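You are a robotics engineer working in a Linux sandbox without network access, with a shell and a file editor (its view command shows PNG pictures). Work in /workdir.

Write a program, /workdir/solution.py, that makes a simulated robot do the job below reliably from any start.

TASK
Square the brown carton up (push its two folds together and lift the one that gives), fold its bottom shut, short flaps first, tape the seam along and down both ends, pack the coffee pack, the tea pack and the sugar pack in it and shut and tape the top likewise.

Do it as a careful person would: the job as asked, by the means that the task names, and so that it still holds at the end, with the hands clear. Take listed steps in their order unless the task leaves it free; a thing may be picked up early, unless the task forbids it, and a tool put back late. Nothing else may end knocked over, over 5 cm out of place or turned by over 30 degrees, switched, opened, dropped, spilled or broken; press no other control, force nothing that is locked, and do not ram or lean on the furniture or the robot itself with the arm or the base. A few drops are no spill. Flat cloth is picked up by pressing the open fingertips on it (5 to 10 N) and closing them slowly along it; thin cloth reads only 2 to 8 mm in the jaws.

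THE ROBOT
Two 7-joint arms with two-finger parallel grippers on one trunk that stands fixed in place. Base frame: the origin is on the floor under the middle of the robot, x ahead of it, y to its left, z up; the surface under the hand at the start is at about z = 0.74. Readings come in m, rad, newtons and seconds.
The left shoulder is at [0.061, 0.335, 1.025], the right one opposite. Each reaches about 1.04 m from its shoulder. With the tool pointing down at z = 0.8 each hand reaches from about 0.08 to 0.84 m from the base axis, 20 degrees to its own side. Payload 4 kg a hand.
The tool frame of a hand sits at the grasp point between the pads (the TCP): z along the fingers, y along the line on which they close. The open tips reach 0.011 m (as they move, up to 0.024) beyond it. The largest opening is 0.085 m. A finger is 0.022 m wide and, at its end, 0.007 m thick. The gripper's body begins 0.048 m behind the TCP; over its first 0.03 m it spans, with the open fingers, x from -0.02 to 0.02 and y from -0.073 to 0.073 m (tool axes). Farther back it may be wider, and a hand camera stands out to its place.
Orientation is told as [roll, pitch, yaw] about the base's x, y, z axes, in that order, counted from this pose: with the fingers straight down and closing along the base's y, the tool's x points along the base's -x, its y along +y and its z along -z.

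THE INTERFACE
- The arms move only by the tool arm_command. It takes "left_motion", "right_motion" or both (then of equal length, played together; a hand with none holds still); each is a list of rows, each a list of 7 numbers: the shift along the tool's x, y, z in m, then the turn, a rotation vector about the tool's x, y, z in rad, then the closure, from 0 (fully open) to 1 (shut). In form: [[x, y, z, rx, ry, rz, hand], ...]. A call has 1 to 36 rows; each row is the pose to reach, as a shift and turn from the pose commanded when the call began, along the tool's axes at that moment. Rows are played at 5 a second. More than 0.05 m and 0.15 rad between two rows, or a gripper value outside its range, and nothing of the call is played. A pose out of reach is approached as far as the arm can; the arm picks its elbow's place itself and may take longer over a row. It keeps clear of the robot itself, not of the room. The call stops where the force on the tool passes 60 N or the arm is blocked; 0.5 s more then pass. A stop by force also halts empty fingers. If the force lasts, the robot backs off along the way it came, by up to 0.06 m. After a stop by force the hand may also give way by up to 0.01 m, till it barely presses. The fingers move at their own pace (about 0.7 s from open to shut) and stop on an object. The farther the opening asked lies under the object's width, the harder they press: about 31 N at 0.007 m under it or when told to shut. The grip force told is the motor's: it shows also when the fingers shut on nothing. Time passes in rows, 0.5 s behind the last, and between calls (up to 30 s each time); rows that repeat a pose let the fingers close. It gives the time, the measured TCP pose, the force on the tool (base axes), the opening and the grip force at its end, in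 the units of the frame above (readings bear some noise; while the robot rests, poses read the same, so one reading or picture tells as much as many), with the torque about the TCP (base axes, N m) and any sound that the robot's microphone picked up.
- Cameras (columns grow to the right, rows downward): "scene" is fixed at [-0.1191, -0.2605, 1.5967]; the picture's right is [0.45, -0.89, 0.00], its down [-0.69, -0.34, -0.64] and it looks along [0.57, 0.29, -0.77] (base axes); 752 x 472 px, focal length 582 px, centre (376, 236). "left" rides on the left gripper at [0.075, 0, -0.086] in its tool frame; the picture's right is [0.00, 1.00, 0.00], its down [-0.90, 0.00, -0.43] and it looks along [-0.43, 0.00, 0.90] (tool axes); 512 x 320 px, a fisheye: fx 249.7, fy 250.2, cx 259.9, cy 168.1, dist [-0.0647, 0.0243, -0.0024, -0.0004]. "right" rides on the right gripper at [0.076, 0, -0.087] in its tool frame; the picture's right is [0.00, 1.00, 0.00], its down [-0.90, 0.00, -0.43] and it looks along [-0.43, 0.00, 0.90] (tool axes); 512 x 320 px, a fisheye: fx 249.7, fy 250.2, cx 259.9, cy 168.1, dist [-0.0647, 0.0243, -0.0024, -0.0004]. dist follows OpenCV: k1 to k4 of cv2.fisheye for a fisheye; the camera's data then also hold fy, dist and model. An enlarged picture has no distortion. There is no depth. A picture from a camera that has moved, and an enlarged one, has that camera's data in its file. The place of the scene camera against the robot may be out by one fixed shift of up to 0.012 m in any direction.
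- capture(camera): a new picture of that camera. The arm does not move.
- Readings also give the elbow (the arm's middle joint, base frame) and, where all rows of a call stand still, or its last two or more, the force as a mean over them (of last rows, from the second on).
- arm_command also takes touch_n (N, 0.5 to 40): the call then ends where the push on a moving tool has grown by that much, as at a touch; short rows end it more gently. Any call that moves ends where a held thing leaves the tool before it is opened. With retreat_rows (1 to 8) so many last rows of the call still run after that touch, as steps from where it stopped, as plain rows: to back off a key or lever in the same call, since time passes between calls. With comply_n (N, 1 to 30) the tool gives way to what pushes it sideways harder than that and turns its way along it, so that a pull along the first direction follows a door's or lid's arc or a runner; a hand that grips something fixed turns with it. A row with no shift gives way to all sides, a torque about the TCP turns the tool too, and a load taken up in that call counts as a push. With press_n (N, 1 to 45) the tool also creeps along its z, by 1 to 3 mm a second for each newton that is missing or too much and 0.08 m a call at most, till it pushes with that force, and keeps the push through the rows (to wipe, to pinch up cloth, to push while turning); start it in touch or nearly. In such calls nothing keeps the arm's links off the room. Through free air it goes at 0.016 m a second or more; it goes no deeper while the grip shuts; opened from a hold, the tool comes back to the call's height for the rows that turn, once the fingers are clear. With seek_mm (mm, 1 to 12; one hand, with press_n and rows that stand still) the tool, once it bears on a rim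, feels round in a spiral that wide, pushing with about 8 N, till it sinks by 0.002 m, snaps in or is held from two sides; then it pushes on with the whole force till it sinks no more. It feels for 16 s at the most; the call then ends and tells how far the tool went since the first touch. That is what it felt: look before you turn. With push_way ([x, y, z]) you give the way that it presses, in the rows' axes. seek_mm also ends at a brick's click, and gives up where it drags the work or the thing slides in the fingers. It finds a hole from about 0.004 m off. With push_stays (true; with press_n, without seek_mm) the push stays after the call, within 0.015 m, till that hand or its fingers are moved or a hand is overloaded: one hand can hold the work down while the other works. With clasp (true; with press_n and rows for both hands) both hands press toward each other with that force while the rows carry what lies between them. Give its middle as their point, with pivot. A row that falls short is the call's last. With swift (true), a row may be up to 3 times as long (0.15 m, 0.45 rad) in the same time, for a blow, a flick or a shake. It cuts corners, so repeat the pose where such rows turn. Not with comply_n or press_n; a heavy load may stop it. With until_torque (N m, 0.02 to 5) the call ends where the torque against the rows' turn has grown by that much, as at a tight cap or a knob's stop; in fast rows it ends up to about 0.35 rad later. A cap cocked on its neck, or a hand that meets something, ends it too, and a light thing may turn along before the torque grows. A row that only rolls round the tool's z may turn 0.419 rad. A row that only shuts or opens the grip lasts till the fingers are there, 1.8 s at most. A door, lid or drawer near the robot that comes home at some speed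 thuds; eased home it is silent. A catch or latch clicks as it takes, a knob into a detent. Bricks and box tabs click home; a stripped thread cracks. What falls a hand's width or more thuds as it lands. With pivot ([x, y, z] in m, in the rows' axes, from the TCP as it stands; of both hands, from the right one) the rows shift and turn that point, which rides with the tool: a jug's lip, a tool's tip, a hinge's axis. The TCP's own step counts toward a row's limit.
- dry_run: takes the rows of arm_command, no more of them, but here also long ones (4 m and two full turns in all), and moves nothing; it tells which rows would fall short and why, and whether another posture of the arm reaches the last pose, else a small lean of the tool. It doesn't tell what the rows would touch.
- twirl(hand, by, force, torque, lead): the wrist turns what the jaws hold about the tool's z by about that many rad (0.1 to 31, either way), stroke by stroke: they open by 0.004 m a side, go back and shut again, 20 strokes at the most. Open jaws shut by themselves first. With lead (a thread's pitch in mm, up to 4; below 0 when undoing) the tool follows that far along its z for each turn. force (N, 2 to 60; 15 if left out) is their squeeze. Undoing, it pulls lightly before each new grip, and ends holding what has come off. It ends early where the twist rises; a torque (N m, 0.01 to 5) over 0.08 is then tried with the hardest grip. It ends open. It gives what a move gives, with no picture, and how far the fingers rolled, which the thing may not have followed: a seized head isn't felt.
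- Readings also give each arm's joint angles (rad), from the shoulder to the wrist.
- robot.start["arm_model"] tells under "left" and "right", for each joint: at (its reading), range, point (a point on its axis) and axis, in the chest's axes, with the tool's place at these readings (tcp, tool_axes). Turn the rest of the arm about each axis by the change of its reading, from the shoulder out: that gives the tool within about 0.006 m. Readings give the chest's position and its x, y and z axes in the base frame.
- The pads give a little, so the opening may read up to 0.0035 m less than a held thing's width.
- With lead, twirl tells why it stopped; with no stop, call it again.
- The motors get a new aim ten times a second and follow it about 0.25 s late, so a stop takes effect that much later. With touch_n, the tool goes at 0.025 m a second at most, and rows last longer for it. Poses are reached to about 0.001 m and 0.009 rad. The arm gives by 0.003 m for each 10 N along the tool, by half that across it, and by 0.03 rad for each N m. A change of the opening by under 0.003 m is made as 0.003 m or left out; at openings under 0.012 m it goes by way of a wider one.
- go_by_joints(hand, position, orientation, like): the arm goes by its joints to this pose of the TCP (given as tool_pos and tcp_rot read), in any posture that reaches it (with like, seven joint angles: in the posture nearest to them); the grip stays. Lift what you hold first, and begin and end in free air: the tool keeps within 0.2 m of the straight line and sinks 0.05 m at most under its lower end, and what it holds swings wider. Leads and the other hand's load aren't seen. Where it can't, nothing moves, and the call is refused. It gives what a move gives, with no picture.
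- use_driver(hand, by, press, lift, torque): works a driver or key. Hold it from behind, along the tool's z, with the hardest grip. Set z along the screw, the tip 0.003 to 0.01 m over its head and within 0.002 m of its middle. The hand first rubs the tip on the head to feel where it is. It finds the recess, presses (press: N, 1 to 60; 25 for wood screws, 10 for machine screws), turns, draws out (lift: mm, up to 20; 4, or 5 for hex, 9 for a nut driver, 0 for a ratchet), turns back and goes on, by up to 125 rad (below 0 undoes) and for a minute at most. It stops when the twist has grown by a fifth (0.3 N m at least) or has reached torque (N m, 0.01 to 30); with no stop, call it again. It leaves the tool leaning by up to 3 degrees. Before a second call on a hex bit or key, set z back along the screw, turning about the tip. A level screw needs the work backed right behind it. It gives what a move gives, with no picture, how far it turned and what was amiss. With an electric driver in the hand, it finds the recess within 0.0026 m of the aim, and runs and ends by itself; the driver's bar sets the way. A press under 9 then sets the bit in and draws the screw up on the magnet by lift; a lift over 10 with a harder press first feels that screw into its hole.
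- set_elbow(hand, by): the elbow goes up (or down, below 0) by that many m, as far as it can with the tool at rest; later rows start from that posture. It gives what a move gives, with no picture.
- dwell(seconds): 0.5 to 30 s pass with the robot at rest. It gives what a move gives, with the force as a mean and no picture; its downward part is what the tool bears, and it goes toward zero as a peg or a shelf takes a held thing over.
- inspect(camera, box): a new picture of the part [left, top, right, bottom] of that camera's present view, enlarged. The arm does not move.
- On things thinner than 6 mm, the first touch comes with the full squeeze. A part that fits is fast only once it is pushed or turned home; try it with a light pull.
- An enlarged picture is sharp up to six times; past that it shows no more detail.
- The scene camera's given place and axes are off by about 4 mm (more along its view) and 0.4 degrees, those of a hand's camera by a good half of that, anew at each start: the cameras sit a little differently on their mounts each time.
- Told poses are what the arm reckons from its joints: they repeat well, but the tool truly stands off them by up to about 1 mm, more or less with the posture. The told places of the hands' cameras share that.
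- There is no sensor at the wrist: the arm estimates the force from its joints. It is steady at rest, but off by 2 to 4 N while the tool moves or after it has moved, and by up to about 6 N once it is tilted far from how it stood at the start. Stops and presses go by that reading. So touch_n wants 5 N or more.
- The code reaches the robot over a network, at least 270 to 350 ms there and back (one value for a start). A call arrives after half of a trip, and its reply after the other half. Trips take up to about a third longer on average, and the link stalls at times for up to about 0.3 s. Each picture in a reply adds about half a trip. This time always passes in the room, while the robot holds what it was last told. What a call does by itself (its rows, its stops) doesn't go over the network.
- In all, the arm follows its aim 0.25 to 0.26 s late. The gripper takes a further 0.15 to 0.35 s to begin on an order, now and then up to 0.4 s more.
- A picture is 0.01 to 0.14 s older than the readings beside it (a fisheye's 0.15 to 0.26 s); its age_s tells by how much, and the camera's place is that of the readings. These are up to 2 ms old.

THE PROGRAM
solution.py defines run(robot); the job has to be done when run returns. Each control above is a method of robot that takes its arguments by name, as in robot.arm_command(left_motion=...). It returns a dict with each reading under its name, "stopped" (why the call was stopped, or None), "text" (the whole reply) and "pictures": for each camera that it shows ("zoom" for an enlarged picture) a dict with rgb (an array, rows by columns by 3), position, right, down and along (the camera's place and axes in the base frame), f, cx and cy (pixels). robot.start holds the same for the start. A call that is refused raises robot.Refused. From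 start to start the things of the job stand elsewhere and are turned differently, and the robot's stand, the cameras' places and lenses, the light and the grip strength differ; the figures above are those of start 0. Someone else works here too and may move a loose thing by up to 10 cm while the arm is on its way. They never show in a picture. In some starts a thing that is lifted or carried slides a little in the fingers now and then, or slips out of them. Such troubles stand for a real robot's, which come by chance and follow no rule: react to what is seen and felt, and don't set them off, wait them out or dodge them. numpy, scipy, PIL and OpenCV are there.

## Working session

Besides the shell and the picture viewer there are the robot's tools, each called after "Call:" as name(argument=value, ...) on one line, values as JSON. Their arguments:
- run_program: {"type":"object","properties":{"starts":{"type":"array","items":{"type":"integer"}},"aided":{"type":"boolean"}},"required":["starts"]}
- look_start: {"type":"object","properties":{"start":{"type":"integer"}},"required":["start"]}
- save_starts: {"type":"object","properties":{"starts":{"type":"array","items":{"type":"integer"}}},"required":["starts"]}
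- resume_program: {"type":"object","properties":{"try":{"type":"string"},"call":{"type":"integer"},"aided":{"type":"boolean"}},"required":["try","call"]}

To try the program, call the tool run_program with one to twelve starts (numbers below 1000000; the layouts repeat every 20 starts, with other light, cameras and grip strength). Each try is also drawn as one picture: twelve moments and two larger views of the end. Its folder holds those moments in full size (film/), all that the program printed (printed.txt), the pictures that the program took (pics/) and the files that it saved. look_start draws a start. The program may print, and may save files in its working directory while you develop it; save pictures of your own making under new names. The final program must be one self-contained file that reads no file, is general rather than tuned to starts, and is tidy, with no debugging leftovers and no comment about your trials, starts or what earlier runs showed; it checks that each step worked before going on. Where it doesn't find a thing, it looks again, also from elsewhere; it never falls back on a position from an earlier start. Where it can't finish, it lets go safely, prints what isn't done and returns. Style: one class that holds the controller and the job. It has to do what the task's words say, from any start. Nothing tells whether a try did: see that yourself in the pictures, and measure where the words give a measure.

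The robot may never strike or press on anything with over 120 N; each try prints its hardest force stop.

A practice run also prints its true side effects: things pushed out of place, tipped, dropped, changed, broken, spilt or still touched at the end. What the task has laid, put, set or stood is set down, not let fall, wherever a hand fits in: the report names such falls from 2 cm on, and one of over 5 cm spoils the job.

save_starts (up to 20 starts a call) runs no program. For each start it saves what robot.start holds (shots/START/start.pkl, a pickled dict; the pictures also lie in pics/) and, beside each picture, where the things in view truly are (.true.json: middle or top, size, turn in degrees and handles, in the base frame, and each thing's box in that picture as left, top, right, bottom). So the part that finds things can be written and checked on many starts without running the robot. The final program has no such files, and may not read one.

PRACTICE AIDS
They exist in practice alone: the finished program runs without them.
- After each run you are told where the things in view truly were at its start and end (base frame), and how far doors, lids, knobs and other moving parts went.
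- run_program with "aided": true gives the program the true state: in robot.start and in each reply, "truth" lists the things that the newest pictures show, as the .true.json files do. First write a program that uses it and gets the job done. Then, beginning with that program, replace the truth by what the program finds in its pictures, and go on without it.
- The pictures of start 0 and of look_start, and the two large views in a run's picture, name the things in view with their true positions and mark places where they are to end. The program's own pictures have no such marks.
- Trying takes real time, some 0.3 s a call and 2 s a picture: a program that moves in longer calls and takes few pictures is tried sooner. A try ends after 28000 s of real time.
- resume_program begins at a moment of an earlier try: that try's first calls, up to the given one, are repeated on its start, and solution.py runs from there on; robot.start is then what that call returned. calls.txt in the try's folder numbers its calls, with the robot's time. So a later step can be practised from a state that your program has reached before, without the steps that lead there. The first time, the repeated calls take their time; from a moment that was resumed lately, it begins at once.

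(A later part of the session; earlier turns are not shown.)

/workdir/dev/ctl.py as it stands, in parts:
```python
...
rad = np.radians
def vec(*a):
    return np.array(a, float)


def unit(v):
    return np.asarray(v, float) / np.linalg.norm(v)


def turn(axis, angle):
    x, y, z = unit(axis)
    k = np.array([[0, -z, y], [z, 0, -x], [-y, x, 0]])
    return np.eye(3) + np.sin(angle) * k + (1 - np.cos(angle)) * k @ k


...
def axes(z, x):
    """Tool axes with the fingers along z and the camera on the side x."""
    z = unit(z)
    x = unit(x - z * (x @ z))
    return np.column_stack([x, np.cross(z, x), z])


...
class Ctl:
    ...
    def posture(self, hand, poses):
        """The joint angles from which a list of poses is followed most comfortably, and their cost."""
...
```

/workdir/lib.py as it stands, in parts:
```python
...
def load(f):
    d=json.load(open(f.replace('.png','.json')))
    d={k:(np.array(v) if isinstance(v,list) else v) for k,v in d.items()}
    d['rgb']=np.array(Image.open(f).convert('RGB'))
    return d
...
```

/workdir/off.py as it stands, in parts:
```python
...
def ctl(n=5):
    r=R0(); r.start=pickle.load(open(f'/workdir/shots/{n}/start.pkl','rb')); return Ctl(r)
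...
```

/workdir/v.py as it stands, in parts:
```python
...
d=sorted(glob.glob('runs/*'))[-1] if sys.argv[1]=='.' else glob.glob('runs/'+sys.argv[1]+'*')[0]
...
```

View /workdir/tmp/a.png

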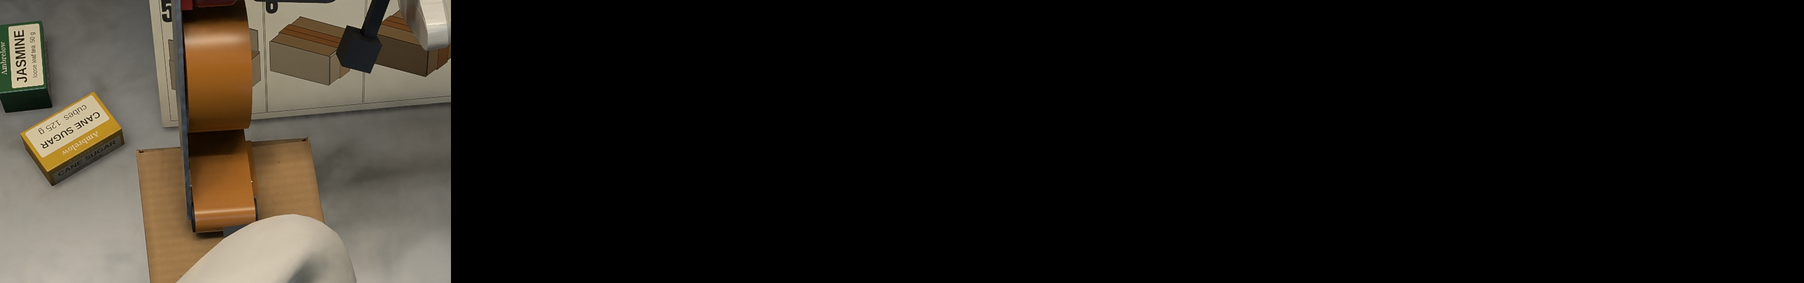

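```bash
cd /workdir && ls dev runs | head -80
```

```text
dev:
base0.py
ctl.py
e1.py
e2.py
e3.py
r.py
sq_ok.py
steps.py
steps2.py

runs:
002_start5
003_start2
004_start5
005_start5
006_start1
007_start1
008_start5
009_start5
010_start5
011_start5
012_start5
013_start5
014_start5
015_start5
016_start5
017_start5
018_start5
019_start5
020_start5
021_start5
022_start5
023_start5
```

```bash
cd /workdir && cat dev/ctl.py
```

```text
import numpy as np
import cv2
from scipy.spatial.transform import Rotation

X, Y, Z = np.eye(3)
HANDS = ("left", "right")
SIDE = {"left": 1.0, "right": -1.0}
DOWN = np.diag([-1.0, 1.0, -1.0])
rad = np.radians


def vec(*a):
    return np.array(a, float)


def unit(v):
    return np.asarray(v, float) / np.linalg.norm(v)


def turn(axis, angle):
    x, y, z = unit(axis)
    k = np.array([[0, -z, y], [z, 0, -x], [-y, x, 0]])
    return np.eye(3) + np.sin(angle) * k + (1 - np.cos(angle)) * k @ k


def rotvec(m):
    return Rotation.from_matrix(m).as_rotvec()


def heading(yaw):
    return vec(np.cos(yaw), np.sin(yaw), 0)


def axes(z, x):
    """Tool axes with the fingers along z and the camera on the side x."""
    z = unit(z)
    x = unit(x - z * (x @ z))
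    return np.column_stack([x, np.cross(z, x), z])


def closure(opening):
    return float(np.clip(1 - opening / 0.085, 0, 1))


def tip_length(opening):
    """How far the fingertips reach beyond the TCP."""
    return float(np.interp(opening, [0, 0.02, 0.035, 0.05, 0.07, 0.085], [0.024, 0.0235, 0.0225, 0.0205, 0.016, 0.011]))


class Failed(Exception):
    pass


class Ctl:
    def __init__(self, robot):
        self.robot = robot
        self.now = dict(robot.start)
        self.model = robot.start.get("arm_model") or MODEL
        self.chest = np.array(robot.start.get("chest position", [0, 0, 1.0248]))
        self.p, self.R, self.g = {}, {}, {}
        for hand in HANDS:
            self.p[hand], self.R[hand] = self.measured(hand)
            self.g[hand] = closure(self.opening(hand)) if self.now[hand + "_grip_force"] < 10 else 1.0

    def call(self, control, **args):
        reply = getattr(self.robot, control)(**args)
        self.now.update(reply)
        return reply

    def measured(self, hand):
        return (np.array(self.now[hand + "_tool_pos"]),
                Rotation.from_euler("xyz", self.now[hand + "_tcp_rot"]).as_matrix() @ DOWN)

    def opening(self, hand):
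        return self.now[hand + "_gripper_width"]

    def force(self, hand):
        return np.array(self.now[hand + "_force"])

    def forward(self, hand, q):
        m = self.model[hand]
        R, t, points, spins = np.eye(3), self.chest, [], []
        for axis, point, at, angle in zip(m["axis"], np.array(m["point"]), m["at"], q):
            points.append(R @ point + t)
            spins.append(R @ axis)
            step = turn(axis, angle - at)
            R, t = R @ step, t + R @ (point - step @ point)
        return R @ m["tcp"] + t, R @ np.array(m["tool_axes"]).T, np.array(points), np.array(spins)

    def inverse(self, hand, p, R, q, rounds=40):
        """Joint angles near q for a pose, elbow up and out, and how far they miss it."""
        low, high = np.array(self.model[hand]["range"]).T
        q = np.array(q, float)
        for k in range(rounds):
            at, facing, points, spins = self.forward(hand, q)
            miss = np.r_[p - at, 0.3 * rotvec(R @ facing.T)]
            J = np.vstack([np.cross(spins, at - points).T, 0.3 * spins.T])
            pinv = J.T @ np.linalg.inv(J @ J.T + 1e-4 * np.eye(6))
            step = pinv @ miss
            if k < rounds - 5:
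                wish = -3 * ((2 * q - low - high) / (high - low)) ** 11
                wish[:3] += np.cross(spins[:3], points[3] - points[:3]) @ vec(0, 0.5 * SIDE[hand], 4)
                step += 0.15 * (np.eye(7) - pinv @ J) @ wish
            q = np.clip(q + step * min(1, 0.4 / (abs(step).max() + 1e-9)), low, high)
        return q, np.linalg.norm(miss)

    def posture(self, hand, poses):
        """The joint angles from which a list of poses is followed most comfortably, and their cost."""
        m = self.model[hand]
        low, high = np.array(m["range"]).T
        p, R = poses[0][:2]
        wrist = p - 0.309 * R[:, 2] - m["point"][1] - self.chest
        swing = np.arctan2(wrist[1], wrist[0]) * np.sign(m["axis"][0][2])
        found = []
        for q5 in (0, 1.4, -1.4):
            for q7 in (-1.6, 1.6):
                first = q = self.inverse(hand, p, R, [swing, 0.5, 0, 1.4, q5, 1.2, q7])[0]
                costs = []
                for pose in poses:
                    q, miss = self.inverse(hand, pose[0], pose[1], q, 12)
                    tight = np.maximum(0, 0.6 - np.minimum(q - low, high - q))
                    costs.append(100 * miss + 3 * tight @ tight + 0.1 * abs(q[2]) + 0.1 * abs(q[4])
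                                 + (q[1] < -0.3) + 0.5 * (q[5] < 0))
                found.append((max(costs), first))
        cost, q = min(found, key=lambda f: f[0])
        return q, cost

    def reach(self, hand, pose, then=()):
        """Go through free air to a pose, in a posture that suits the poses to come."""
        p, R = pose[:2]
        q, cost = self.posture(hand, [pose, *then])
        reply = self.call("go_by_joints", hand=hand, position=p.tolist(), like=q.tolist(),
                          orientation=Rotation.from_matrix(R @ DOWN).as_euler("xyz").tolist())
        self.note("reach", hand, np.round(q, 1), round(cost, 2), reply["stopped"] or "")
        self.p[hand], self.R[hand] = self.measured(hand) if reply["stopped"] else (p, R)
        if len(pose) > 2 and closure(pose[2]) != self.g[hand]:
            self.move(hand, opening=pose[2])

    def play(self, rows, **options):
        """Play rows of (position, axes, closure) for one or both hands; tell what stopped them."""
        count = max(map(len, rows.values()))
        rows = {hand: r + r[-1:] * (count - len(r)) for hand, r in rows.items()}
        for first in range(0, count, 36):
            motions = {}
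            for hand, r in rows.items():
                back = self.R[hand].T
                motions[hand + "_motion"] = [np.r_[back @ (p - self.p[hand]), rotvec(back @ R), g].tolist()
                                             for p, R, g in r[first:first + 36]]
            reply = self.call("arm_command", **motions, **options)
            for hand, r in rows.items():
                self.p[hand], self.R[hand], self.g[hand] = r[first:first + 36][-1]
                if reply["stopped"]:
                    self.p[hand], self.R[hand] = self.measured(hand)
            for l in reply["text"].split("\n"):
                if any(k in l for k in ("reach", "sound", "heard", "slid", "short")): self.note("   !", l[:220])
            if reply["stopped"]:
                self.note("   stop", reply["stopped"][:200] if "touch_n" not in options else "touch")
                return reply["stopped"]
        return None

    def follow(self, poses, speed=0.2, spin=0.6, **options):
        """Lead the hands together through lists of poses, at so many m and rad a second."""
        rows = {hand: [] for hand in poses}
        last = {hand: (self.p[hand], self.R[hand], self.g[hand]) for hand in poses}
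        for group in zip(*poses.values()):
            legs = {}
            for hand, pose in zip(poses, group):
                p, R, g = last[hand]
                last[hand] = (pose[0], pose[1], closure(pose[2]) if len(pose) > 2 else g)
                legs[hand] = (p, R, pose[0] - p, rotvec(pose[1] @ R.T))
            count = max(max(np.linalg.norm(shift) / speed, np.linalg.norm(w) / spin) for _, _, shift, w in legs.values())
            count = max(1, int(np.ceil(5 * count - 1e-6)))
            for hand, (p, R, shift, w) in legs.items():
                rows[hand] += [(p + shift * s, Rotation.from_rotvec(w * s).as_matrix() @ R, last[hand][2])
                               for s in np.arange(1, count + 1) / count]
        return self.play(rows, **options)

    def move(self, hand, p=None, R=None, opening=None, **options):
        pose = (self.p[hand] if p is None else p, self.R[hand] if R is None else R)
        return self.follow({hand: [pose if opening is None else pose + (opening,)]}, **options)

    def shift(self, hand, by, **options):
        return self.move(hand, self.p[hand] + by, **options)

    def shift_both(self, left, right, **options):
        return self.follow({h: [(self.p[h] + by, self.R[h])] for h, by in zip(HANDS, (left, right))}, **options)

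    def rest(self, seconds=0.5):
        self.call("dwell", seconds=seconds)

    def note(self, *a):
        print(*a)

    def sh(self, tag, *hands):
        L = self.now
        print(tag, f"t{L['time']:.0f}", *[f"|{h[0]} {np.round(L[h+'_tool_pos'],4).tolist()} F{L[h+'_force']} w{L[h+'_gripper_width']}" for h in hands or HANDS])

    def q(self):
        print("   q", *[np.round(self.now[h + "_joint angles"], 1).tolist() for h in HANDS])

    def see(self, cam="scene", quiet=False):
        r = self.call("capture", camera=cam)
        T = self.T = {t["name"].replace("brown carton ", ""): t for t in r.get("truth", [])}
        s = lambda k: "".join(w[0] for w in k.split())
        if not quiet:
            print("  ", " ".join(f"{s(k)}={v['now']:.0f}" for k, v in sorted(T.items()) if abs(v.get("now", 0)) > 1.5), [v for k, v in T.get("brown carton", {}).items() if k in ("centre", "yaw", "tilt")])
        return T
MODEL={'left': {'at': [0.12811, 0.75643, 0.94405, 1.17967, -0.59202, 1.47533, -2.41815], 'range': [[-3.05433, 3.05433], [-2.19911, 2.19911], [-3.05433, 3.05433], [0.03491, 2.53073], [-3.05433, 3.05433], [-2.04204, 2.04204], [-3.05433, 3.05433]], 'point': [[0.06, 0.33, -0.1284], [0.0607, 0.3353, 0.0], [0.2047, 0.3232, 0.153], [0.3512, 0.3006, 0.3024], [0.51, 0.4337, 0.2791], [0.5892, 0.5033, 0.269], [0.5893, 0.5033, 0.1016]], 'axis': [[0.0, 0.0, -1.0], [0.1278, 0.9918, 0.0], [0.6808, -0.0877, 0.7272], [-0.5092, 0.657, 0.5559], [0.7463, 0.6588, -0.095], [-0.6618, 0.7497, 0.0004], [-0.0001, 0.0005, -1.0]], 'slides': [False, False, False, False, False, False, False], 'tcp': [0.5893, 0.5034, -0.0405], 'tool_axes': [[-1.0, 0.0003, 0.0001], [0.0003, 1.0, 0.0005], [-0.0001, 0.0005, -1.0]]}, 'right': {'at': [0.27489, 0.39584, -0.43197, 1.31947, 0.16319, 1.46084, 2.44503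], 'range': [[-3.05433, 3.05433], [-2.19911, 2.19911], [-3.05433, 3.05433], [0.03491, 2.53073], [-3.05433, 3.05433], [-2.04204, 2.04204], [-3.05433, 3.05433]], 'point': [[0.06, -0.33, -0.1284], [0.0615, -0.3352, 0.0], [0.1413, -0.3193, 0.1941], [0.2154, -0.2924, 0.3892], [0.3706, -0.1548, 0.3674], [0.4513, -0.0872, 0.3558], [0.4512, -0.0871, 0.1883]], 'axis': [[0.0, 0.0, 1.0], [-0.2714, 0.9625, 0.0], [-0.3712, -0.1046, -0.9226], [-0.6183, 0.7692, 0.1615], [-0.7634, -0.6366, 0.1097], [-0.6405, 0.768, -0.0001], [0.0, 0.0, 1.0]], 'slides': [False, False, False, False, False, False, False], 'tcp': [0.4512, -0.0871, 0.0463], 'tool_axes': [[-1.0, 0.0016, 0.0], [0.0016, 1.0, 0.0], [0.0, 0.0, -1.0]]}}
```

```bash
cd /workdir && cat dev/steps2.py dev/sq_ok.py dev/r.py dev/steps.py
```

```text
TABLE = 0.74
class Job(Ctl):
    def both(self, poses, **options):
        return self.follow({h: poses(h) for h in HANDS}, **options)

    def roll_over(self, middle, half, z0, z1, roll0, roll1):
        """Clasp the carton's left and right walls and turn it about the line between the hands."""
        opening, squeeze, air = 0.045, -0.006, TABLE + 0.17
        def pose(hand, z, roll, tilt, gap):
            out = SIDE[hand] * Y
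            level = turn(Y, rad(roll)) @ axes(-out, Z)
            upper = np.sign(level[2, 0])
            edge = middle + out * (half + gap) + z * Z + 0.011 * upper * level[:, 0]
            R = level @ turn(Y, -upper * rad(tilt))
            return edge - 0.011 * upper * R[:, 0] - tip_length(opening) * R[:, 2], R, opening
        rolls = np.linspace(roll0, roll1, 7)
        turning = lambda h: [pose(h, air, r, 0, squeeze) for r in rolls]
        for h in HANDS:
            self.reach(h, pose(h, z0 + 0.13, roll0, 30, 0.06), [pose(h, z0, roll0, 30, 0), *turning(h), pose(h, z1, roll1, 30, 0)])
        self.both(lambda h: [pose(h, z0, roll0, 30, 0.025)]); self.q()
        self.both(lambda h: [pose(h, z0, roll0, 30, squeeze)], speed=0.04); self.sh("clasp"); self.see()
        self.both(lambda h: [pose(h, z0 + 0.04, roll0, 30, squeeze), pose(h, air, roll0, 15, squeeze), pose(h, air, roll0, 0, squeeze)], speed=0.1, spin=0.4); self.sh("up"); self.see(); self.q()
        self.both(turning, spin=0.5); self.sh("turned"); self.see(); self.q()
        self.both(lambda h: [pose(h, air, roll1, 15, squeeze), pose(h, z1 + 0.02, roll1, 30, squeeze)], speed=0.1, spin=0.4)
        self.both(lambda h: [pose(h, z1, roll1, 30, squeeze)], speed=0.04); self.sh("down"); self.see(); self.q()
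        self.both(lambda h: [pose(h, z1, roll1, 30, 0.01)], speed=0.04)
        self.both(lambda h: [pose(h, z1, roll1, 30, 0.04), pose(h, z1 + 0.15, roll1, 30, 0.08)]); self.see()

    def spin(self, c, angle):
        R = axes(-Z, Y)
        p = c - 0.072 * X + (TABLE + 0.245 - 0.012) * Z
        at = lambda a, up: (c + turn(Z, a) @ (p - c) + up * Z, turn(Z, a) @ R)
        path = [at(a, 0.004) for a in np.linspace(0, angle, 7)]
        self.reach("left", at(0, 0.08) + (0.06,), path)
        self.move("left", *at(0, 0)); self.move("left", opening=0); self.sh("pinch", "left"); self.see()
        self.follow({"left": path + [at(angle, 0)]}, speed=0.08); self.see()
        self.move("left", opening=0.04); self.shift("left", 0.06 * Z); self.see()

    def short_flaps(self, c, rim, over=138):
        def pose(hand, angle, up=0.0):
            out = SIDE[hand] * Y
            a, lean = rad(angle), rad(15)
            R = axes(-Z * np.cos(lean) - out * np.sin(lean), out)
            along, face = -out * np.sin(a) + Z * np.cos(a), out * np.cos(a) + Z * np.sin(a)
            corner = np.interp(angle, [68, 88], [-0.011, 0.011])
            at = c + 0.1 * out + (rim - 0.0035 + up) * Z + np.interp(angle, [68, 88], [0.056, 0.042]) * along + 0.0035 * face
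            return at - corner * R[:, 0] - tip_length(0) * R[:, 2], R, 0.0
        for h in HANDS:
            self.reach(h, pose(h, -20, 0.08))
        self.both(lambda h: [pose(h, -20)])
        for angles in (range(-10, 50, 10), range(50, 100, 10), [*range(100, over, 10), over]):
            self.both(lambda h: [pose(h, a) for a in angles], speed=0.05); self.sh(angles[-1]); self.see()
        self.both(lambda h: [pose(h, a) for a in range(over - 10, 70, -10)], speed=0.05)
        self.shift_both(0.13 * Z, 0.13 * Z); self.see()

    def long_flaps(self, c, rim):
        def pose(hand, angle, up=0.0):
            out = SIDE[hand] * Y
            a, lean = rad(angle), rad(25)
            R = axes(-Z * np.cos(lean) - out * np.sin(lean), out)
            along, face = -out * np.sin(a) + Z * np.cos(a), out * np.cos(a) + Z * np.sin(a)
            corner = np.interp(angle, [58, 72], [-0.011, 0.011])
            at = c + 0.07 * out + (rim + up) * Z + np.interp(angle, [58, 72], [0.052, 0.032]) * along + 0.0035 * face
            return at - corner * R[:, 0] - tip_length(0.04) * R[:, 2], R, 0.04
        for h in HANDS:
            self.reach(h, pose(h, -20, 0.08))
        self.both(lambda h: [pose(h, -20)])
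        for angles in (range(-10, 50, 10), range(50, 100, 10)):
            self.both(lambda h: [pose(h, a) for a in angles], speed=0.05); self.sh(angles[-1]); self.see()
        self.shift_both(-0.003 * Z, -0.003 * Z); self.sh("press"); self.see()

    def zoom(self, cam, P, half=0.09):
        c = self.call("capture", camera=cam)["pictures"][cam]
        d = P - np.array(c["position"]); z = d @ c["along"]
        u, v, r = c["cx"] + c["f"] * (d @ c["right"]) / z, c["cy"] + c["f"] * (d @ c["down"]) / z, c["f"] * half / z
        self.call("inspect", camera=cam, box=[max(0, int(u - 1.4 * r)), max(0, int(v - r)), int(u + 1.4 * r), int(v + r)])

    def gun_pose(self, roller, lean, d=-X, sag=4):
        a = rad(lean)
        x, y = -Z * np.cos(a) - d * np.sin(a), d * np.cos(a) - Z * np.sin(a)
        G = np.column_stack([x, y, np.cross(x, y)])
        return roller - G @ vec(0.186, 0.0325, 0.004), G @ turn(Y, rad(sag))
def run(robot):
    j=Job(robot); u=Y
    T=j.see(quiet=True); cc=T['brown carton']['centre']; print(cc, T['brown carton']['yaw'])
    A=vec(0.45,cc[1]+0.1,TABLE); B=A-0.2*u+0.0035*Z
    def finger(h,edge,t):
        o=SIDE[h]*u; R=axes(-Z*np.cos(t)-o*np.sin(t),o)
        return edge+0.011*R[:,0]-tip_length(.05)*R[:,2],R,0.05
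    def stop(th,s=0,up=0):
        t=rad(np.interp(th,[40,105],[7,32]))
        h=0.0006+0.022*np.sin(t)
        off=0.0035*np.sin(rad(min(th,90)))+max(0,(h-0.0035)*np.tan(rad(th-90)) if th>90 else 0)
        return finger('left',A+(off-s)*u+(h+up)*Z,t)
    def push(th,s=0,down=0):
        a=rad(th); along=-np.cos(a)*u+np.sin(a)*Z
        t=rad(np.interp(th,[50,90],[20,0]))
        return finger('right',B+0.14*along+0.0005*Z+s*u-down*Z,t)
    j.shift_both(0.04*Z,0.04*Z)
    j.shift('right',0.1*Z); j.reach('right',*push(2,-0.015,-0.15)[:2],0.05)
    j.follow({'left':[stop(0,-0.01,0.04),stop(0,-0.01,0.004)],'right':[push(2,-0.015,-0.04),push(2,-0.015,-0.004)]},speed=0.08)
    j.follow({'left':[stop(0,-0.004)],'right':[push(2,-0.004)]},speed=0.02); j.sh('at')
    def go(L,**o):
        j.follow({'left':[stop(t,s) for t,s,d in L],'right':[push(t,s,d) for t,s,d in L]},**o); j.sh(L[-1][0]); j.see()
    go([(2,0.005,0)],speed=0.02)
    go([(6,0.007,0),(6,0.011,0)],speed=0.02)
    go([(6,0.016,0)],speed=0.02)
    go([(12,0.016,0.001),(20,0.010,0.001)],speed=0.03)
    go([(30,0.007,0.002),(40,0.006,0.002)],speed=0.03)
    go([(50,0.005,0.002),(60,0.005,0.003),(70,0.004,0.003),(80,0.004,0.004),(90,0.003,0.004)],speed=0.04)
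    go([(100,0.002,0.005),(105,0.002,0.005)],speed=0.04)
    j.move('left',*stop(105,-0.01,0.002),speed=0.01); j.sh('left off'); j.see()
    j.move('left',*stop(105,-0.12,0.05)); j.see()
    ths=[110,115,120,125,130,135,140,145]
    j.follow({'right':[push(t,0,0.004) for t in ths]},speed=0.04); j.sh(145); j.see()
    j.follow({'right':[push(t,0,0.003) for t in range(140,89,-5)]},speed=0.04); j.sh(90); j.see()
    j.shift('right',vec(0,-0.03,0.03),speed=0.05); j.see()
def run(robot):
    j=Job(robot)
    c=vec(0.4505,0.017,0); top=TABLE+0.1755
    g=lambda x,z,lean=0:j.gun_pose(c+x*X+(top+z)*Z,lean)
    def st(tag):
        L=j.now; p,R=j.measured('right')
        print(tag,np.round((p-j.p['right'])*1000,1).tolist(),L['right_force'],L['right_gripper_width'])
    j.shift('left',vec(-0.02,0,0.06)); j.shift('left',vec(-0.0,0.2,0.02))
    P=c+top*Z+0.02*X; eye=P+vec(0,0.17,0.04); al=unit(P-eye); R=axes(al,Z)@turn(Y,rad(25.5)); 
    j.reach('left',(eye-R@vec(0.075,0,-0.086),R,0.085))
    look=lambda: j.call('inspect',camera='left',box=[160,70,360,270])
    j.move('right',*g(0.02,0.0105,-30),speed=0.02); st('on'); look()
    j.move('right',*g(0.02,0.03,-20),speed=0.02); st('lift'); look()
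    j.move('right',*g(-0.01,0.03,-20),speed=0.02); st('draw'); look(); j.see()
    j.move('right',*g(-0.01,0.0105,-30),speed=0.02); st('down'); look()
    for lean in (-36,-42,-48,-54,-60):
        j.move('right',*g(-0.01,0.0105,lean),speed=0.04); st(lean)
        if lean==-48: look()
    j.move('right',*g(-0.01,0.04,-40),speed=0.03); st('off'); look()
    j.zoom('scene',c+top*Z+0.03*X,0.12)
TABLE = 0.74
class Job(Ctl):
    def carry_pack(self, at, yaw, height, to, to_yaw):
        hand = "left"
        best = min(((self.posture(hand, at, axes(-Z, heading(yaw + k)))[1], k) for k in (0, np.pi)))[1]
        R = axes(-Z, heading(yaw + best))
        p = vec(at[0], at[1], TABLE + 0.028)
        self.reach(hand, p + 0.12 * Z, R, 0.085)
        self.move(hand, p); self.move(hand, opening=0.0); self.shift(hand, 0.08 * Z)
        d = (to_yaw - yaw + np.pi / 2) % np.pi - np.pi / 2
        self.move(hand, vec(to[0], to[1], p[2] + 0.08), turn(Z, d) @ R)
        self.shift(hand, -0.08 * Z, speed=0.1); self.move(hand, opening=0.085); self.shift(hand, 0.12 * Z)

    def slide(self, c, yaw, goal):
        def pose(hand, c, yaw, z):
            u = heading(yaw + np.pi / 2)
            return c + SIDE[hand] * 0.11 * u + (z + tip_length(0.06)) * Z, axes(-Z, SIDE[hand] * u)
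        for hand in HANDS:
            self.reach(hand, *pose(hand, c, yaw, 0.15), 0.06)
        self.follow({h: [pose(h, c, yaw, 0.022)] for h in HANDS})
        for hand in HANDS:
            self.shift(hand, -0.025 * Z, speed=0.01, touch_n=7); self.sh("press", hand)
        z = {h: self.p[h][2] - TABLE - tip_length(0.06) - 0.0015 for h in HANDS}
        self.follow({h: [pose(h, c + (goal - c) * s, yaw * (1 - s), z[h]) for s in np.linspace(0, 1, 9)] for h in HANDS}, speed=0.05, spin=0.3)
        self.sh("slid")
        self.shift_both(0.04 * Z, 0.04 * Z)

    def square(self, c, over=145, resume=False):
        u = Y
        A = c + 0.172 * u
        B = A - 0.202 * u + 0.003 * Z
        w = 0.04
        def stop(theta, back=0.0, up=0.0):
            t = rad(max(0, theta - 60))
            R = axes(-Z * np.cos(t) - u * np.sin(t), u)
            edge = A + (0.023 + back) * u + (0.0015 + up) * Z
            return edge - 0.011 * R[:, 0] - tip_length(0.05) * R[:, 2], R
        def hook(theta, back=0.0, up=0.0):
            th = rad(theta)
            along = np.cos(th) * u - np.sin(th) * Z
            out = -np.sin(th) * u - np.cos(th) * Z
            C = B - 0.14 * along + 0.003 * out
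            t = rad(30) if theta <= 90 else np.arcsin(0.5 * np.sin(th))
            R = axes(u * np.sin(t) - Z * np.cos(t), X)
            n = u * np.cos(t) + Z * np.sin(t)
            if theta <= 60:
                P = C + np.interp(theta, [2, 10, 60], [0.0, 0.004, 0.013]) * R[:, 2]
            else:
                P = C + np.interp(theta, [60, 90, 145], [0.013, 0.018, 0.016]) * along
            return P + n * w / 2 - tip_length(w) * R[:, 2] - back * u + up * Z, R
        if not resume:
            self.move("left", *stop(0, 0.01, 0.06), 0.05); self.move("left", *stop(0, 0.01))
            self.shift("right", 0.1 * Z)
            self.reach("right", *hook(2, 0.012, 0.14), w); self.move("right", *hook(2, 0.012, 0.01))
            self.move("right", *hook(2, 0.012), speed=0.02); self.sh("down")
        self.follow({"left": [stop(0)], "right": [hook(2)]}, speed=0.02); self.sh("in")
        self.shift("right", 0.02 * u, speed=0.005, touch_n=7); self.sh("pushed")
        dy = self.p["right"][1] - hook(2)[0][1] + 0.0015
        hook0 = hook
        hook = lambda t, up=0.0: hook0(t, -dy * np.interp(t, [20, 60], [1, 0]), up)
        for ths in ([4, 6], [8, 10], [15, 20], [25, 30], [35, 40, 45, 50, 55, 60], [65, 70, 75, 80, 85, 90]):
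            self.follow({"left": [stop(t) for t in ths], "right": [hook(t) for t in ths]}, speed=0.04); self.sh(ths[-1])
            if ths[-1] in (20, 90): self.see()
        self.shift("right", -0.015 * Z, speed=0.01, touch_n=7); self.sh("clamp")
        dz = self.p["right"][2] - hook(90)[0][2] - 0.002
        self.move("right", *hook(90, up=dz)); self.sh("clamp")
        self.move("left", *stop(90, 0.04, 0.02)); self.shift("left", vec(0, 0.1, 0.16)); self.see()
        ths = np.arange(95, over + 1, 5)
        self.follow({"right": [hook(t, up=dz) for t in ths]}, speed=0.05); self.sh("over"); self.see()
        self.follow({"right": [hook(t, up=dz) for t in ths[::-1]]}, speed=0.05); self.sh("back"); self.see()
        self.shift("right", vec(0, -0.03, 0.04), speed=0.05); self.see()
        self.rest(20); self.see()
```

View /workdir/start0/pics/000_scene.png

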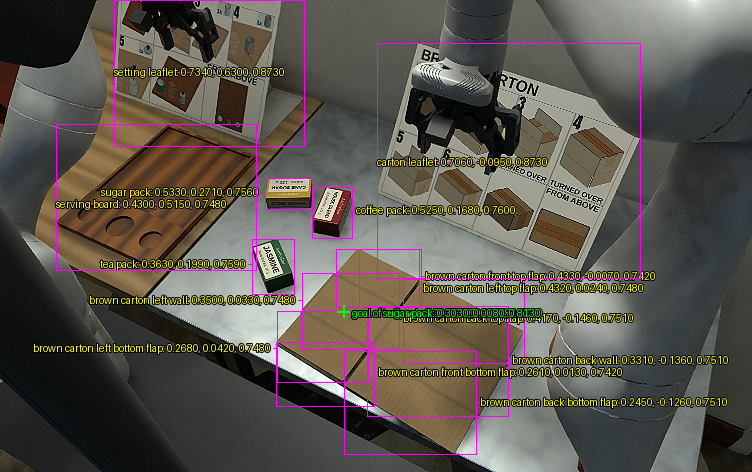

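```bash
cd /workdir && cat lib.py v.py off.py mk.sh t; cat tmp/t2.py; tail -5 runs/022_start5/calls.txt; python3 -c "
import json;d=json.load(open('shots/5/pics/000_scene.true.json'))
for t in (d if isinstance(d,list) else d['things']): print(t)" | cut -c1-420
```

```text
import json, numpy as np, cv2
from PIL import Image
def load(f):
    d=json.load(open(f.replace('.png','.json')))
    d={k:(np.array(v) if isinstance(v,list) else v) for k,v in d.items()}
    d['rgb']=np.array(Image.open(f).convert('RGB'))
    return d
def project(c,P):
    P=np.asarray(P,float); d=P-c['position']
    x=d@c['right']; y=d@c['down']; z=d@c['along']
    if c.get('model')=='fisheye':
        r=np.hypot(x,y); th=np.arctan2(r,z); k=c['dist']
        td=th*(1+k[0]*th**2+k[1]*th**4+k[2]*th**6+k[3]*th**8)
        s=td/np.maximum(r,1e-9)
        return np.stack([c['cx']+c['f']*x*s,c['cy']+c['fy']*y*s],-1)
    return np.stack([c['cx']+c['f']*x/z,c['cy']+c['f']*y/z],-1)
def plane(c,O,U,V,w,h,res):
    u,v=np.meshgrid(np.arange(int(w/res))*res,np.arange(int(h/res))*res)
    P=np.array(O)+u[...,None]*np.array(U)+v[...,None]*np.array(V)
    q=project(c,P).astype(np.float32)
    return cv2.remap(c['rgb'],q[...,0],q[...,1],cv2.INTER_CUBIC)
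def montage(fs,cols,out,scale=1):
    ims=[Image.open(f).convert('RGB') if isinstance(f,str) else Image.fromarray(f) for f in fs]
    w=max(i.width for i in ims);h=max(i.height for i in ims)
    W=Image.new('RGB',(w*cols,h*((len(ims)+cols-1)//cols)))
    for k,i in enumerate(ims): W.paste(i,((k%cols)*w,(k//cols)*h))
    if scale!=1: W=W.resize((int(W.width*scale),int(W.height*scale)),Image.LANCZOS)
    W.save(out)
import sys,glob
from lib import *
d=sorted(glob.glob('runs/*'))[-1] if sys.argv[1]=='.' else glob.glob('runs/'+sys.argv[1]+'*')[0]
f=[x for x in sorted(glob.glob(d+'/pics/*.png')) if not x.split('/')[-1].startswith('000')]
a=sys.argv[2:]+[None]*4
if a[0] and a[0]!='all': f=[x for x in f if any(k in x.split('/')[-1] for k in a[0].split(','))]
if a[3]: f=eval('f['+a[3]+']') if ':' in a[3] else [f[int(i)] for i in a[3].split(',')]
print([x.split('/')[-1] for x in f])
montage(f,int(a[1] or 3),'tmp/a.png',float(a[2] or 1))
import sys,pickle
import numpy as np
exec(open('/workdir/dev/ctl.py').read())
class R0: pass
def ctl(n=5):
    r=R0(); r.start=pickle.load(open(f'/workdir/shots/{n}/start.pkl','rb')); return Ctl(r)
def track(j,hand,poses,q=None,show=True):
    if q is None: q,_=j.posture(hand,*poses[0][:2])
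    low,high=np.array(j.model[hand]['range']).T; out=[];worst=9;wm=0
    for p in poses:
        q,m=j.inverse(hand,p[0],p[1],q,20); out.append(q); worst=min(worst,np.minimum(q-low,high-q).min()); wm=max(wm,m)
    if show: print(hand,'margin %.2f miss %.4f'%(worst,wm),np.round(out[0],1),np.round(out[len(out)//2],1),np.round(out[-1],1))
    return out
#!/bin/bash
cat dev/ctl.py dev/steps2.py dev/$1 > solution.py
#!/bin/bash
cd /workdir; PYTHONPATH=$PYTHONPATH:/workdir python3 "$@"
from off import *
import itertools
from multiprocessing import Pool
j=ctl()
def path(c,top,psi,beta):
    d=-heading(rad(psi)); out=[]
    for s,z,lean in [(-0.135,-0.055,5),(-0.115,0.012,5),(-0.04,0.012,15),(0.04,0.012,40),(0.1,0.012,58),(0.115,-0.06,58),(0.13,-0.06,38)]:
        a=rad(lean); x,y=-Z*np.cos(a)-d*np.sin(a), d*np.cos(a)-Z*np.sin(a)
        G=np.column_stack([x,y,np.cross(x,y)])
        p=c+s*d+(top+z)*Z-G@vec(0.186,0.0325,0.004)
        out.append((p,G@turn(Y,rad(beta)),G))
    return out
def seg(a,b,n=6): return [a+(b-a)*t for t in np.linspace(0,1,n)]
def leaf(P,foot):
    a=vec(foot,0.74); b=vec(foot+0.096,1.005); q=P[[0,2]]; t=np.clip((q-a)@(b-a)/((b-a)@(b-a)),0,1); e=q-(a+t*(b-a))
    s=np.linalg.norm(e)
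    return -s if (0<t<1 and e[0]>0) else s
def ev(a):
    foot,back,cy,psi,beta=a; c=vec(foot-back,cy,0); res=[9,9,9,0]
    for top in (0.916,0.848):
        P=path(c,top,psi,beta); q,cost=j.posture('right',P)
        low,high=np.array(j.model['right']['range']).T
        for p,R,G in P:
            q,m=j.inverse('right',p,R,q,25); _,_,pts,_=j.forward('right',q)
            res[0]=min(res[0],np.minimum(q-low,high-q).min()); res[3]=max(res[3],m)
            balls=[(x,0.055) for x in seg(p-0.1*R[:,2],pts[5])+seg(pts[5],pts[3])]+[(p+G@vec(0.079,-0.0265,0),0.058),(p+G@vec(-0.11,0,0),0.02),(p+R@vec(0.076,0,-0.087),0.04)]
            res[1]=min(res[1],min(leaf(x,foot)-r for x,r in balls))
            own=seg(vec(0.06,-0.33,0.74),pts[1])+seg(pts[1],pts[1]+(pts[3]-pts[1])*0.6)
            res[2]=min(res[2],min(np.linalg.norm(x-o)-r-0.055 for x,r in balls[:6]+balls[-3:] for o in own))
    return a,res
if __name__=='__main__':
    A=[(f,b,cy,psi,beta) for f,b in ((0.6,0.22),(0.6,0.27),(0.8,0.22),(0.8,0.29)) for cy in (-0.15,-0.03,0.08) for psi in (0,15,30,45,60) for beta in (0,20,40)]
    with Pool() as p: R=p.map(ev,A)
    for a,r in R:
        if r[3]<0.002 and r[0]>0.03 and r[1]>-0.01 and r[2]>0.0: print(a,np.round(r[:3],2))
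187 397.6 s dwell
188 399.0 s arm_command
189 400.3 s dwell
190 400.6 s capture
191 401.1 s inspect
{'name': 'brown carton', 'centre': [0.446, -0.056, 0.742], 'size': [0.2, 0.101, 0.004], 'yaw': -76.0, 'tilt': 0, 'foot_top_z': [0.74, 0.743], 'box': [351, 246, 464, 306]}
{'name': 'coffee pack', 'centre': [0.324, 0.219, 0.76], 'size': [0.09, 0.052, 0.04], 'yaw': 125.0, 'tilt': 0, 'foot_top_z': [0.74, 0.78], 'box': [210, 315, 286, 388]}
{'name': 'brown carton inside', 'top': [0.403, -0.067, 0.813], 'size': [0.188, 0.128], 'yaw': -76.0}
{'name': 'tea pack', 'centre': [0.453, 0.131, 0.759], 'size': [0.085, 0.05, 0.038], 'yaw': -40.0, 'tilt': 0, 'foot_top_z': [0.74, 0.778], 'box': [271, 226, 332, 294]}
{'name': 'sugar pack', 'centre': [0.668, 0.156, 0.756], 'size': [0.088, 0.054, 0.032], 'yaw': 117.0, 'tilt': 0, 'foot_top_z': [0.74, 0.772], 'box': [243, 111, 308, 170]}
{'name': 'brown carton back wall', 'centre': [0.48, -0.191, 0.751], 'moves': 'turns', 'axis': [-0.97, -0.24, 0.0], 'pivot': [0.504, -0.288, 0.749], 'now': 178.0, 'shut_open': [90.0, 0.0], 'box': [434, 172, 579, 272]}
{'name': 'brown carton back top flap', 'centre': [0.564, -0.17, 0.751], 'handles': [[0.59, -0.164, 0.751]], 'moves': 'turns', 'axis': [-0.24, 0.97, 0.0], 'pivot': [0.529, -0.179, 0.751], 'now': 0.0, 'shut_open': [90.0, 0.0], 'box': [419, 137, 546, 213]}
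{'name': 'brown carton back bottom flap', 'centre': [0.396, -0.212, 0.751], 'handles': [[0.378, -0.25, 0.751]], 'moves': 'turns', 'axis': [0.24, -0.97, 0.0], 'pivot': [0.431, -0.204, 0.751], 'now': 0.0, 'shut_open': [90.0, 0.0], 'box': [464, 226, 599, 312]}
{'name': 'brown carton front top flap', 'centre': [0.53, -0.035, 0.742], 'handles': [[0.556, -0.028, 0.742]], 'moves': 'turns', 'axis': [0.24, -0.97, 0.0], 'pivot': [0.495, -0.043, 0.742], 'now': 0.0, 'shut_open': [90.0, 0.0], 'box': [338, 178, 436, 243]}
{'name': 'carton leaflet', 'centre': [0.766, -0.149, 0.873], 'size': [0.42, 0.193, 0.265], 'yaw': -92.0, 'tilt': 0, 'foot_top_z': [0.74, 1.005], 'box': [317, 0, 580, 134]}
{'name': 'brown carton left wall', 'centre': [0.438, -0.026, 0.748], 'moves': 'turns', 'axis': [-0.97, -0.24, 0.0], 'pivot': [0.456, -0.094, 0.749], 'now': 2.0, 'shut_open': [90.0, 0.0], 'box': [352, 216, 461, 303]}
{'name': 'red tape gun', 'centre': [0.457, -0.407, 0.769], 'size': [0.307, 0.125, 0.058], 'yaw': 0.0, 'tilt': 0, 'foot_top_z': [0.74, 0.798], 'handles': [[0.364, -0.425, 0.769]], 'box': [596, 114, 702, 308]}
{'name': 'brown carton left top flap', 'centre': [0.518, -0.006, 0.748], 'handles': [[0.545, 0.0, 0.748]], 'moves': 'turns', 'axis': [-0.24, 0.97, -0.03], 'pivot': [0.484, -0.015, 0.748], 'now': 0.0, 'shut_open': [90.0, 0.0], 'box': [339, 179, 434, 247]}
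{'name': 'brown carton front bottom flap', 'centre': [0.362, -0.077, 0.742], 'handles': [[0.328, -0.052, 0.742]], 'moves': 'turns', 'axis': [-0.24, 0.97, 0.0], 'pivot': [0.397, -0.068, 0.742], 'now': 0.0, 'shut_open': [90.0, 0.0], 'box': [379, 272, 516, 349]}
{'name': 'brown carton left bottom flap', 'centre': [0.359, -0.047, 0.748], 'handles': [[0.338, -0.075, 0.749]], 'moves': 'turns', 'axis': [0.24, -0.97, 0.03], 'pivot': [0.393, -0.038, 0.748], 'now': 0.0, 'shut_open': [90.0, 0.0], 'box': [377, 269, 479, 346]}
{'name': 'serving board', 'centre': [0.48, 0.465, 0.748], 'size': [0.236, 0.33, 0.016], 'yaw': -90.0, 'tilt': 0, 'foot_top_z': [0.74, 0.756], 'box': [0, 167, 163, 394]}
```

```bash
cd /workdir && python3 - <<'E'
s=open('dev/r.py').read()
s=s.replace("eye=P+vec(0,0.17,0.04); al=unit(P-eye); R=axes(al,Z)@turn(Y,rad(25.5)); ","eye=P+vec(0,0.17,0.06); al=unit(P-eye); R=axes(al,-Z)@turn(Y,rad(25.5)); ")
open('dev/r.py','w').write(s)
E
./mk.sh r.py; cat > tmp/t3.py <<'E'
from off import *
j=ctl()
P=vec(0.47,0.017,0.9155);eye=P+vec(0,0.17,0.06); al=unit(P-eye); R=axes(al,-Z)@turn(Y,rad(25.5))
print(R@vec(-0.43,0,0.9),al, eye-R@vec(0.075,0,-0.086), j.posture('left',[(eye-R@vec(0.075,0,-0.086),R)]))
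E
./t tmp/t3.py
```

```text
[ 0.         -0.94079933 -0.33135574] [ 0.         -0.94299033 -0.33282012] [0.47       0.07314773 0.96784098] (array([ 0.10707757,  0.45214597,  0.02485781,  1.88049571, -0.99362558,
        1.01743895, -1.01287578]), np.float64(0.09907719720735374))
```

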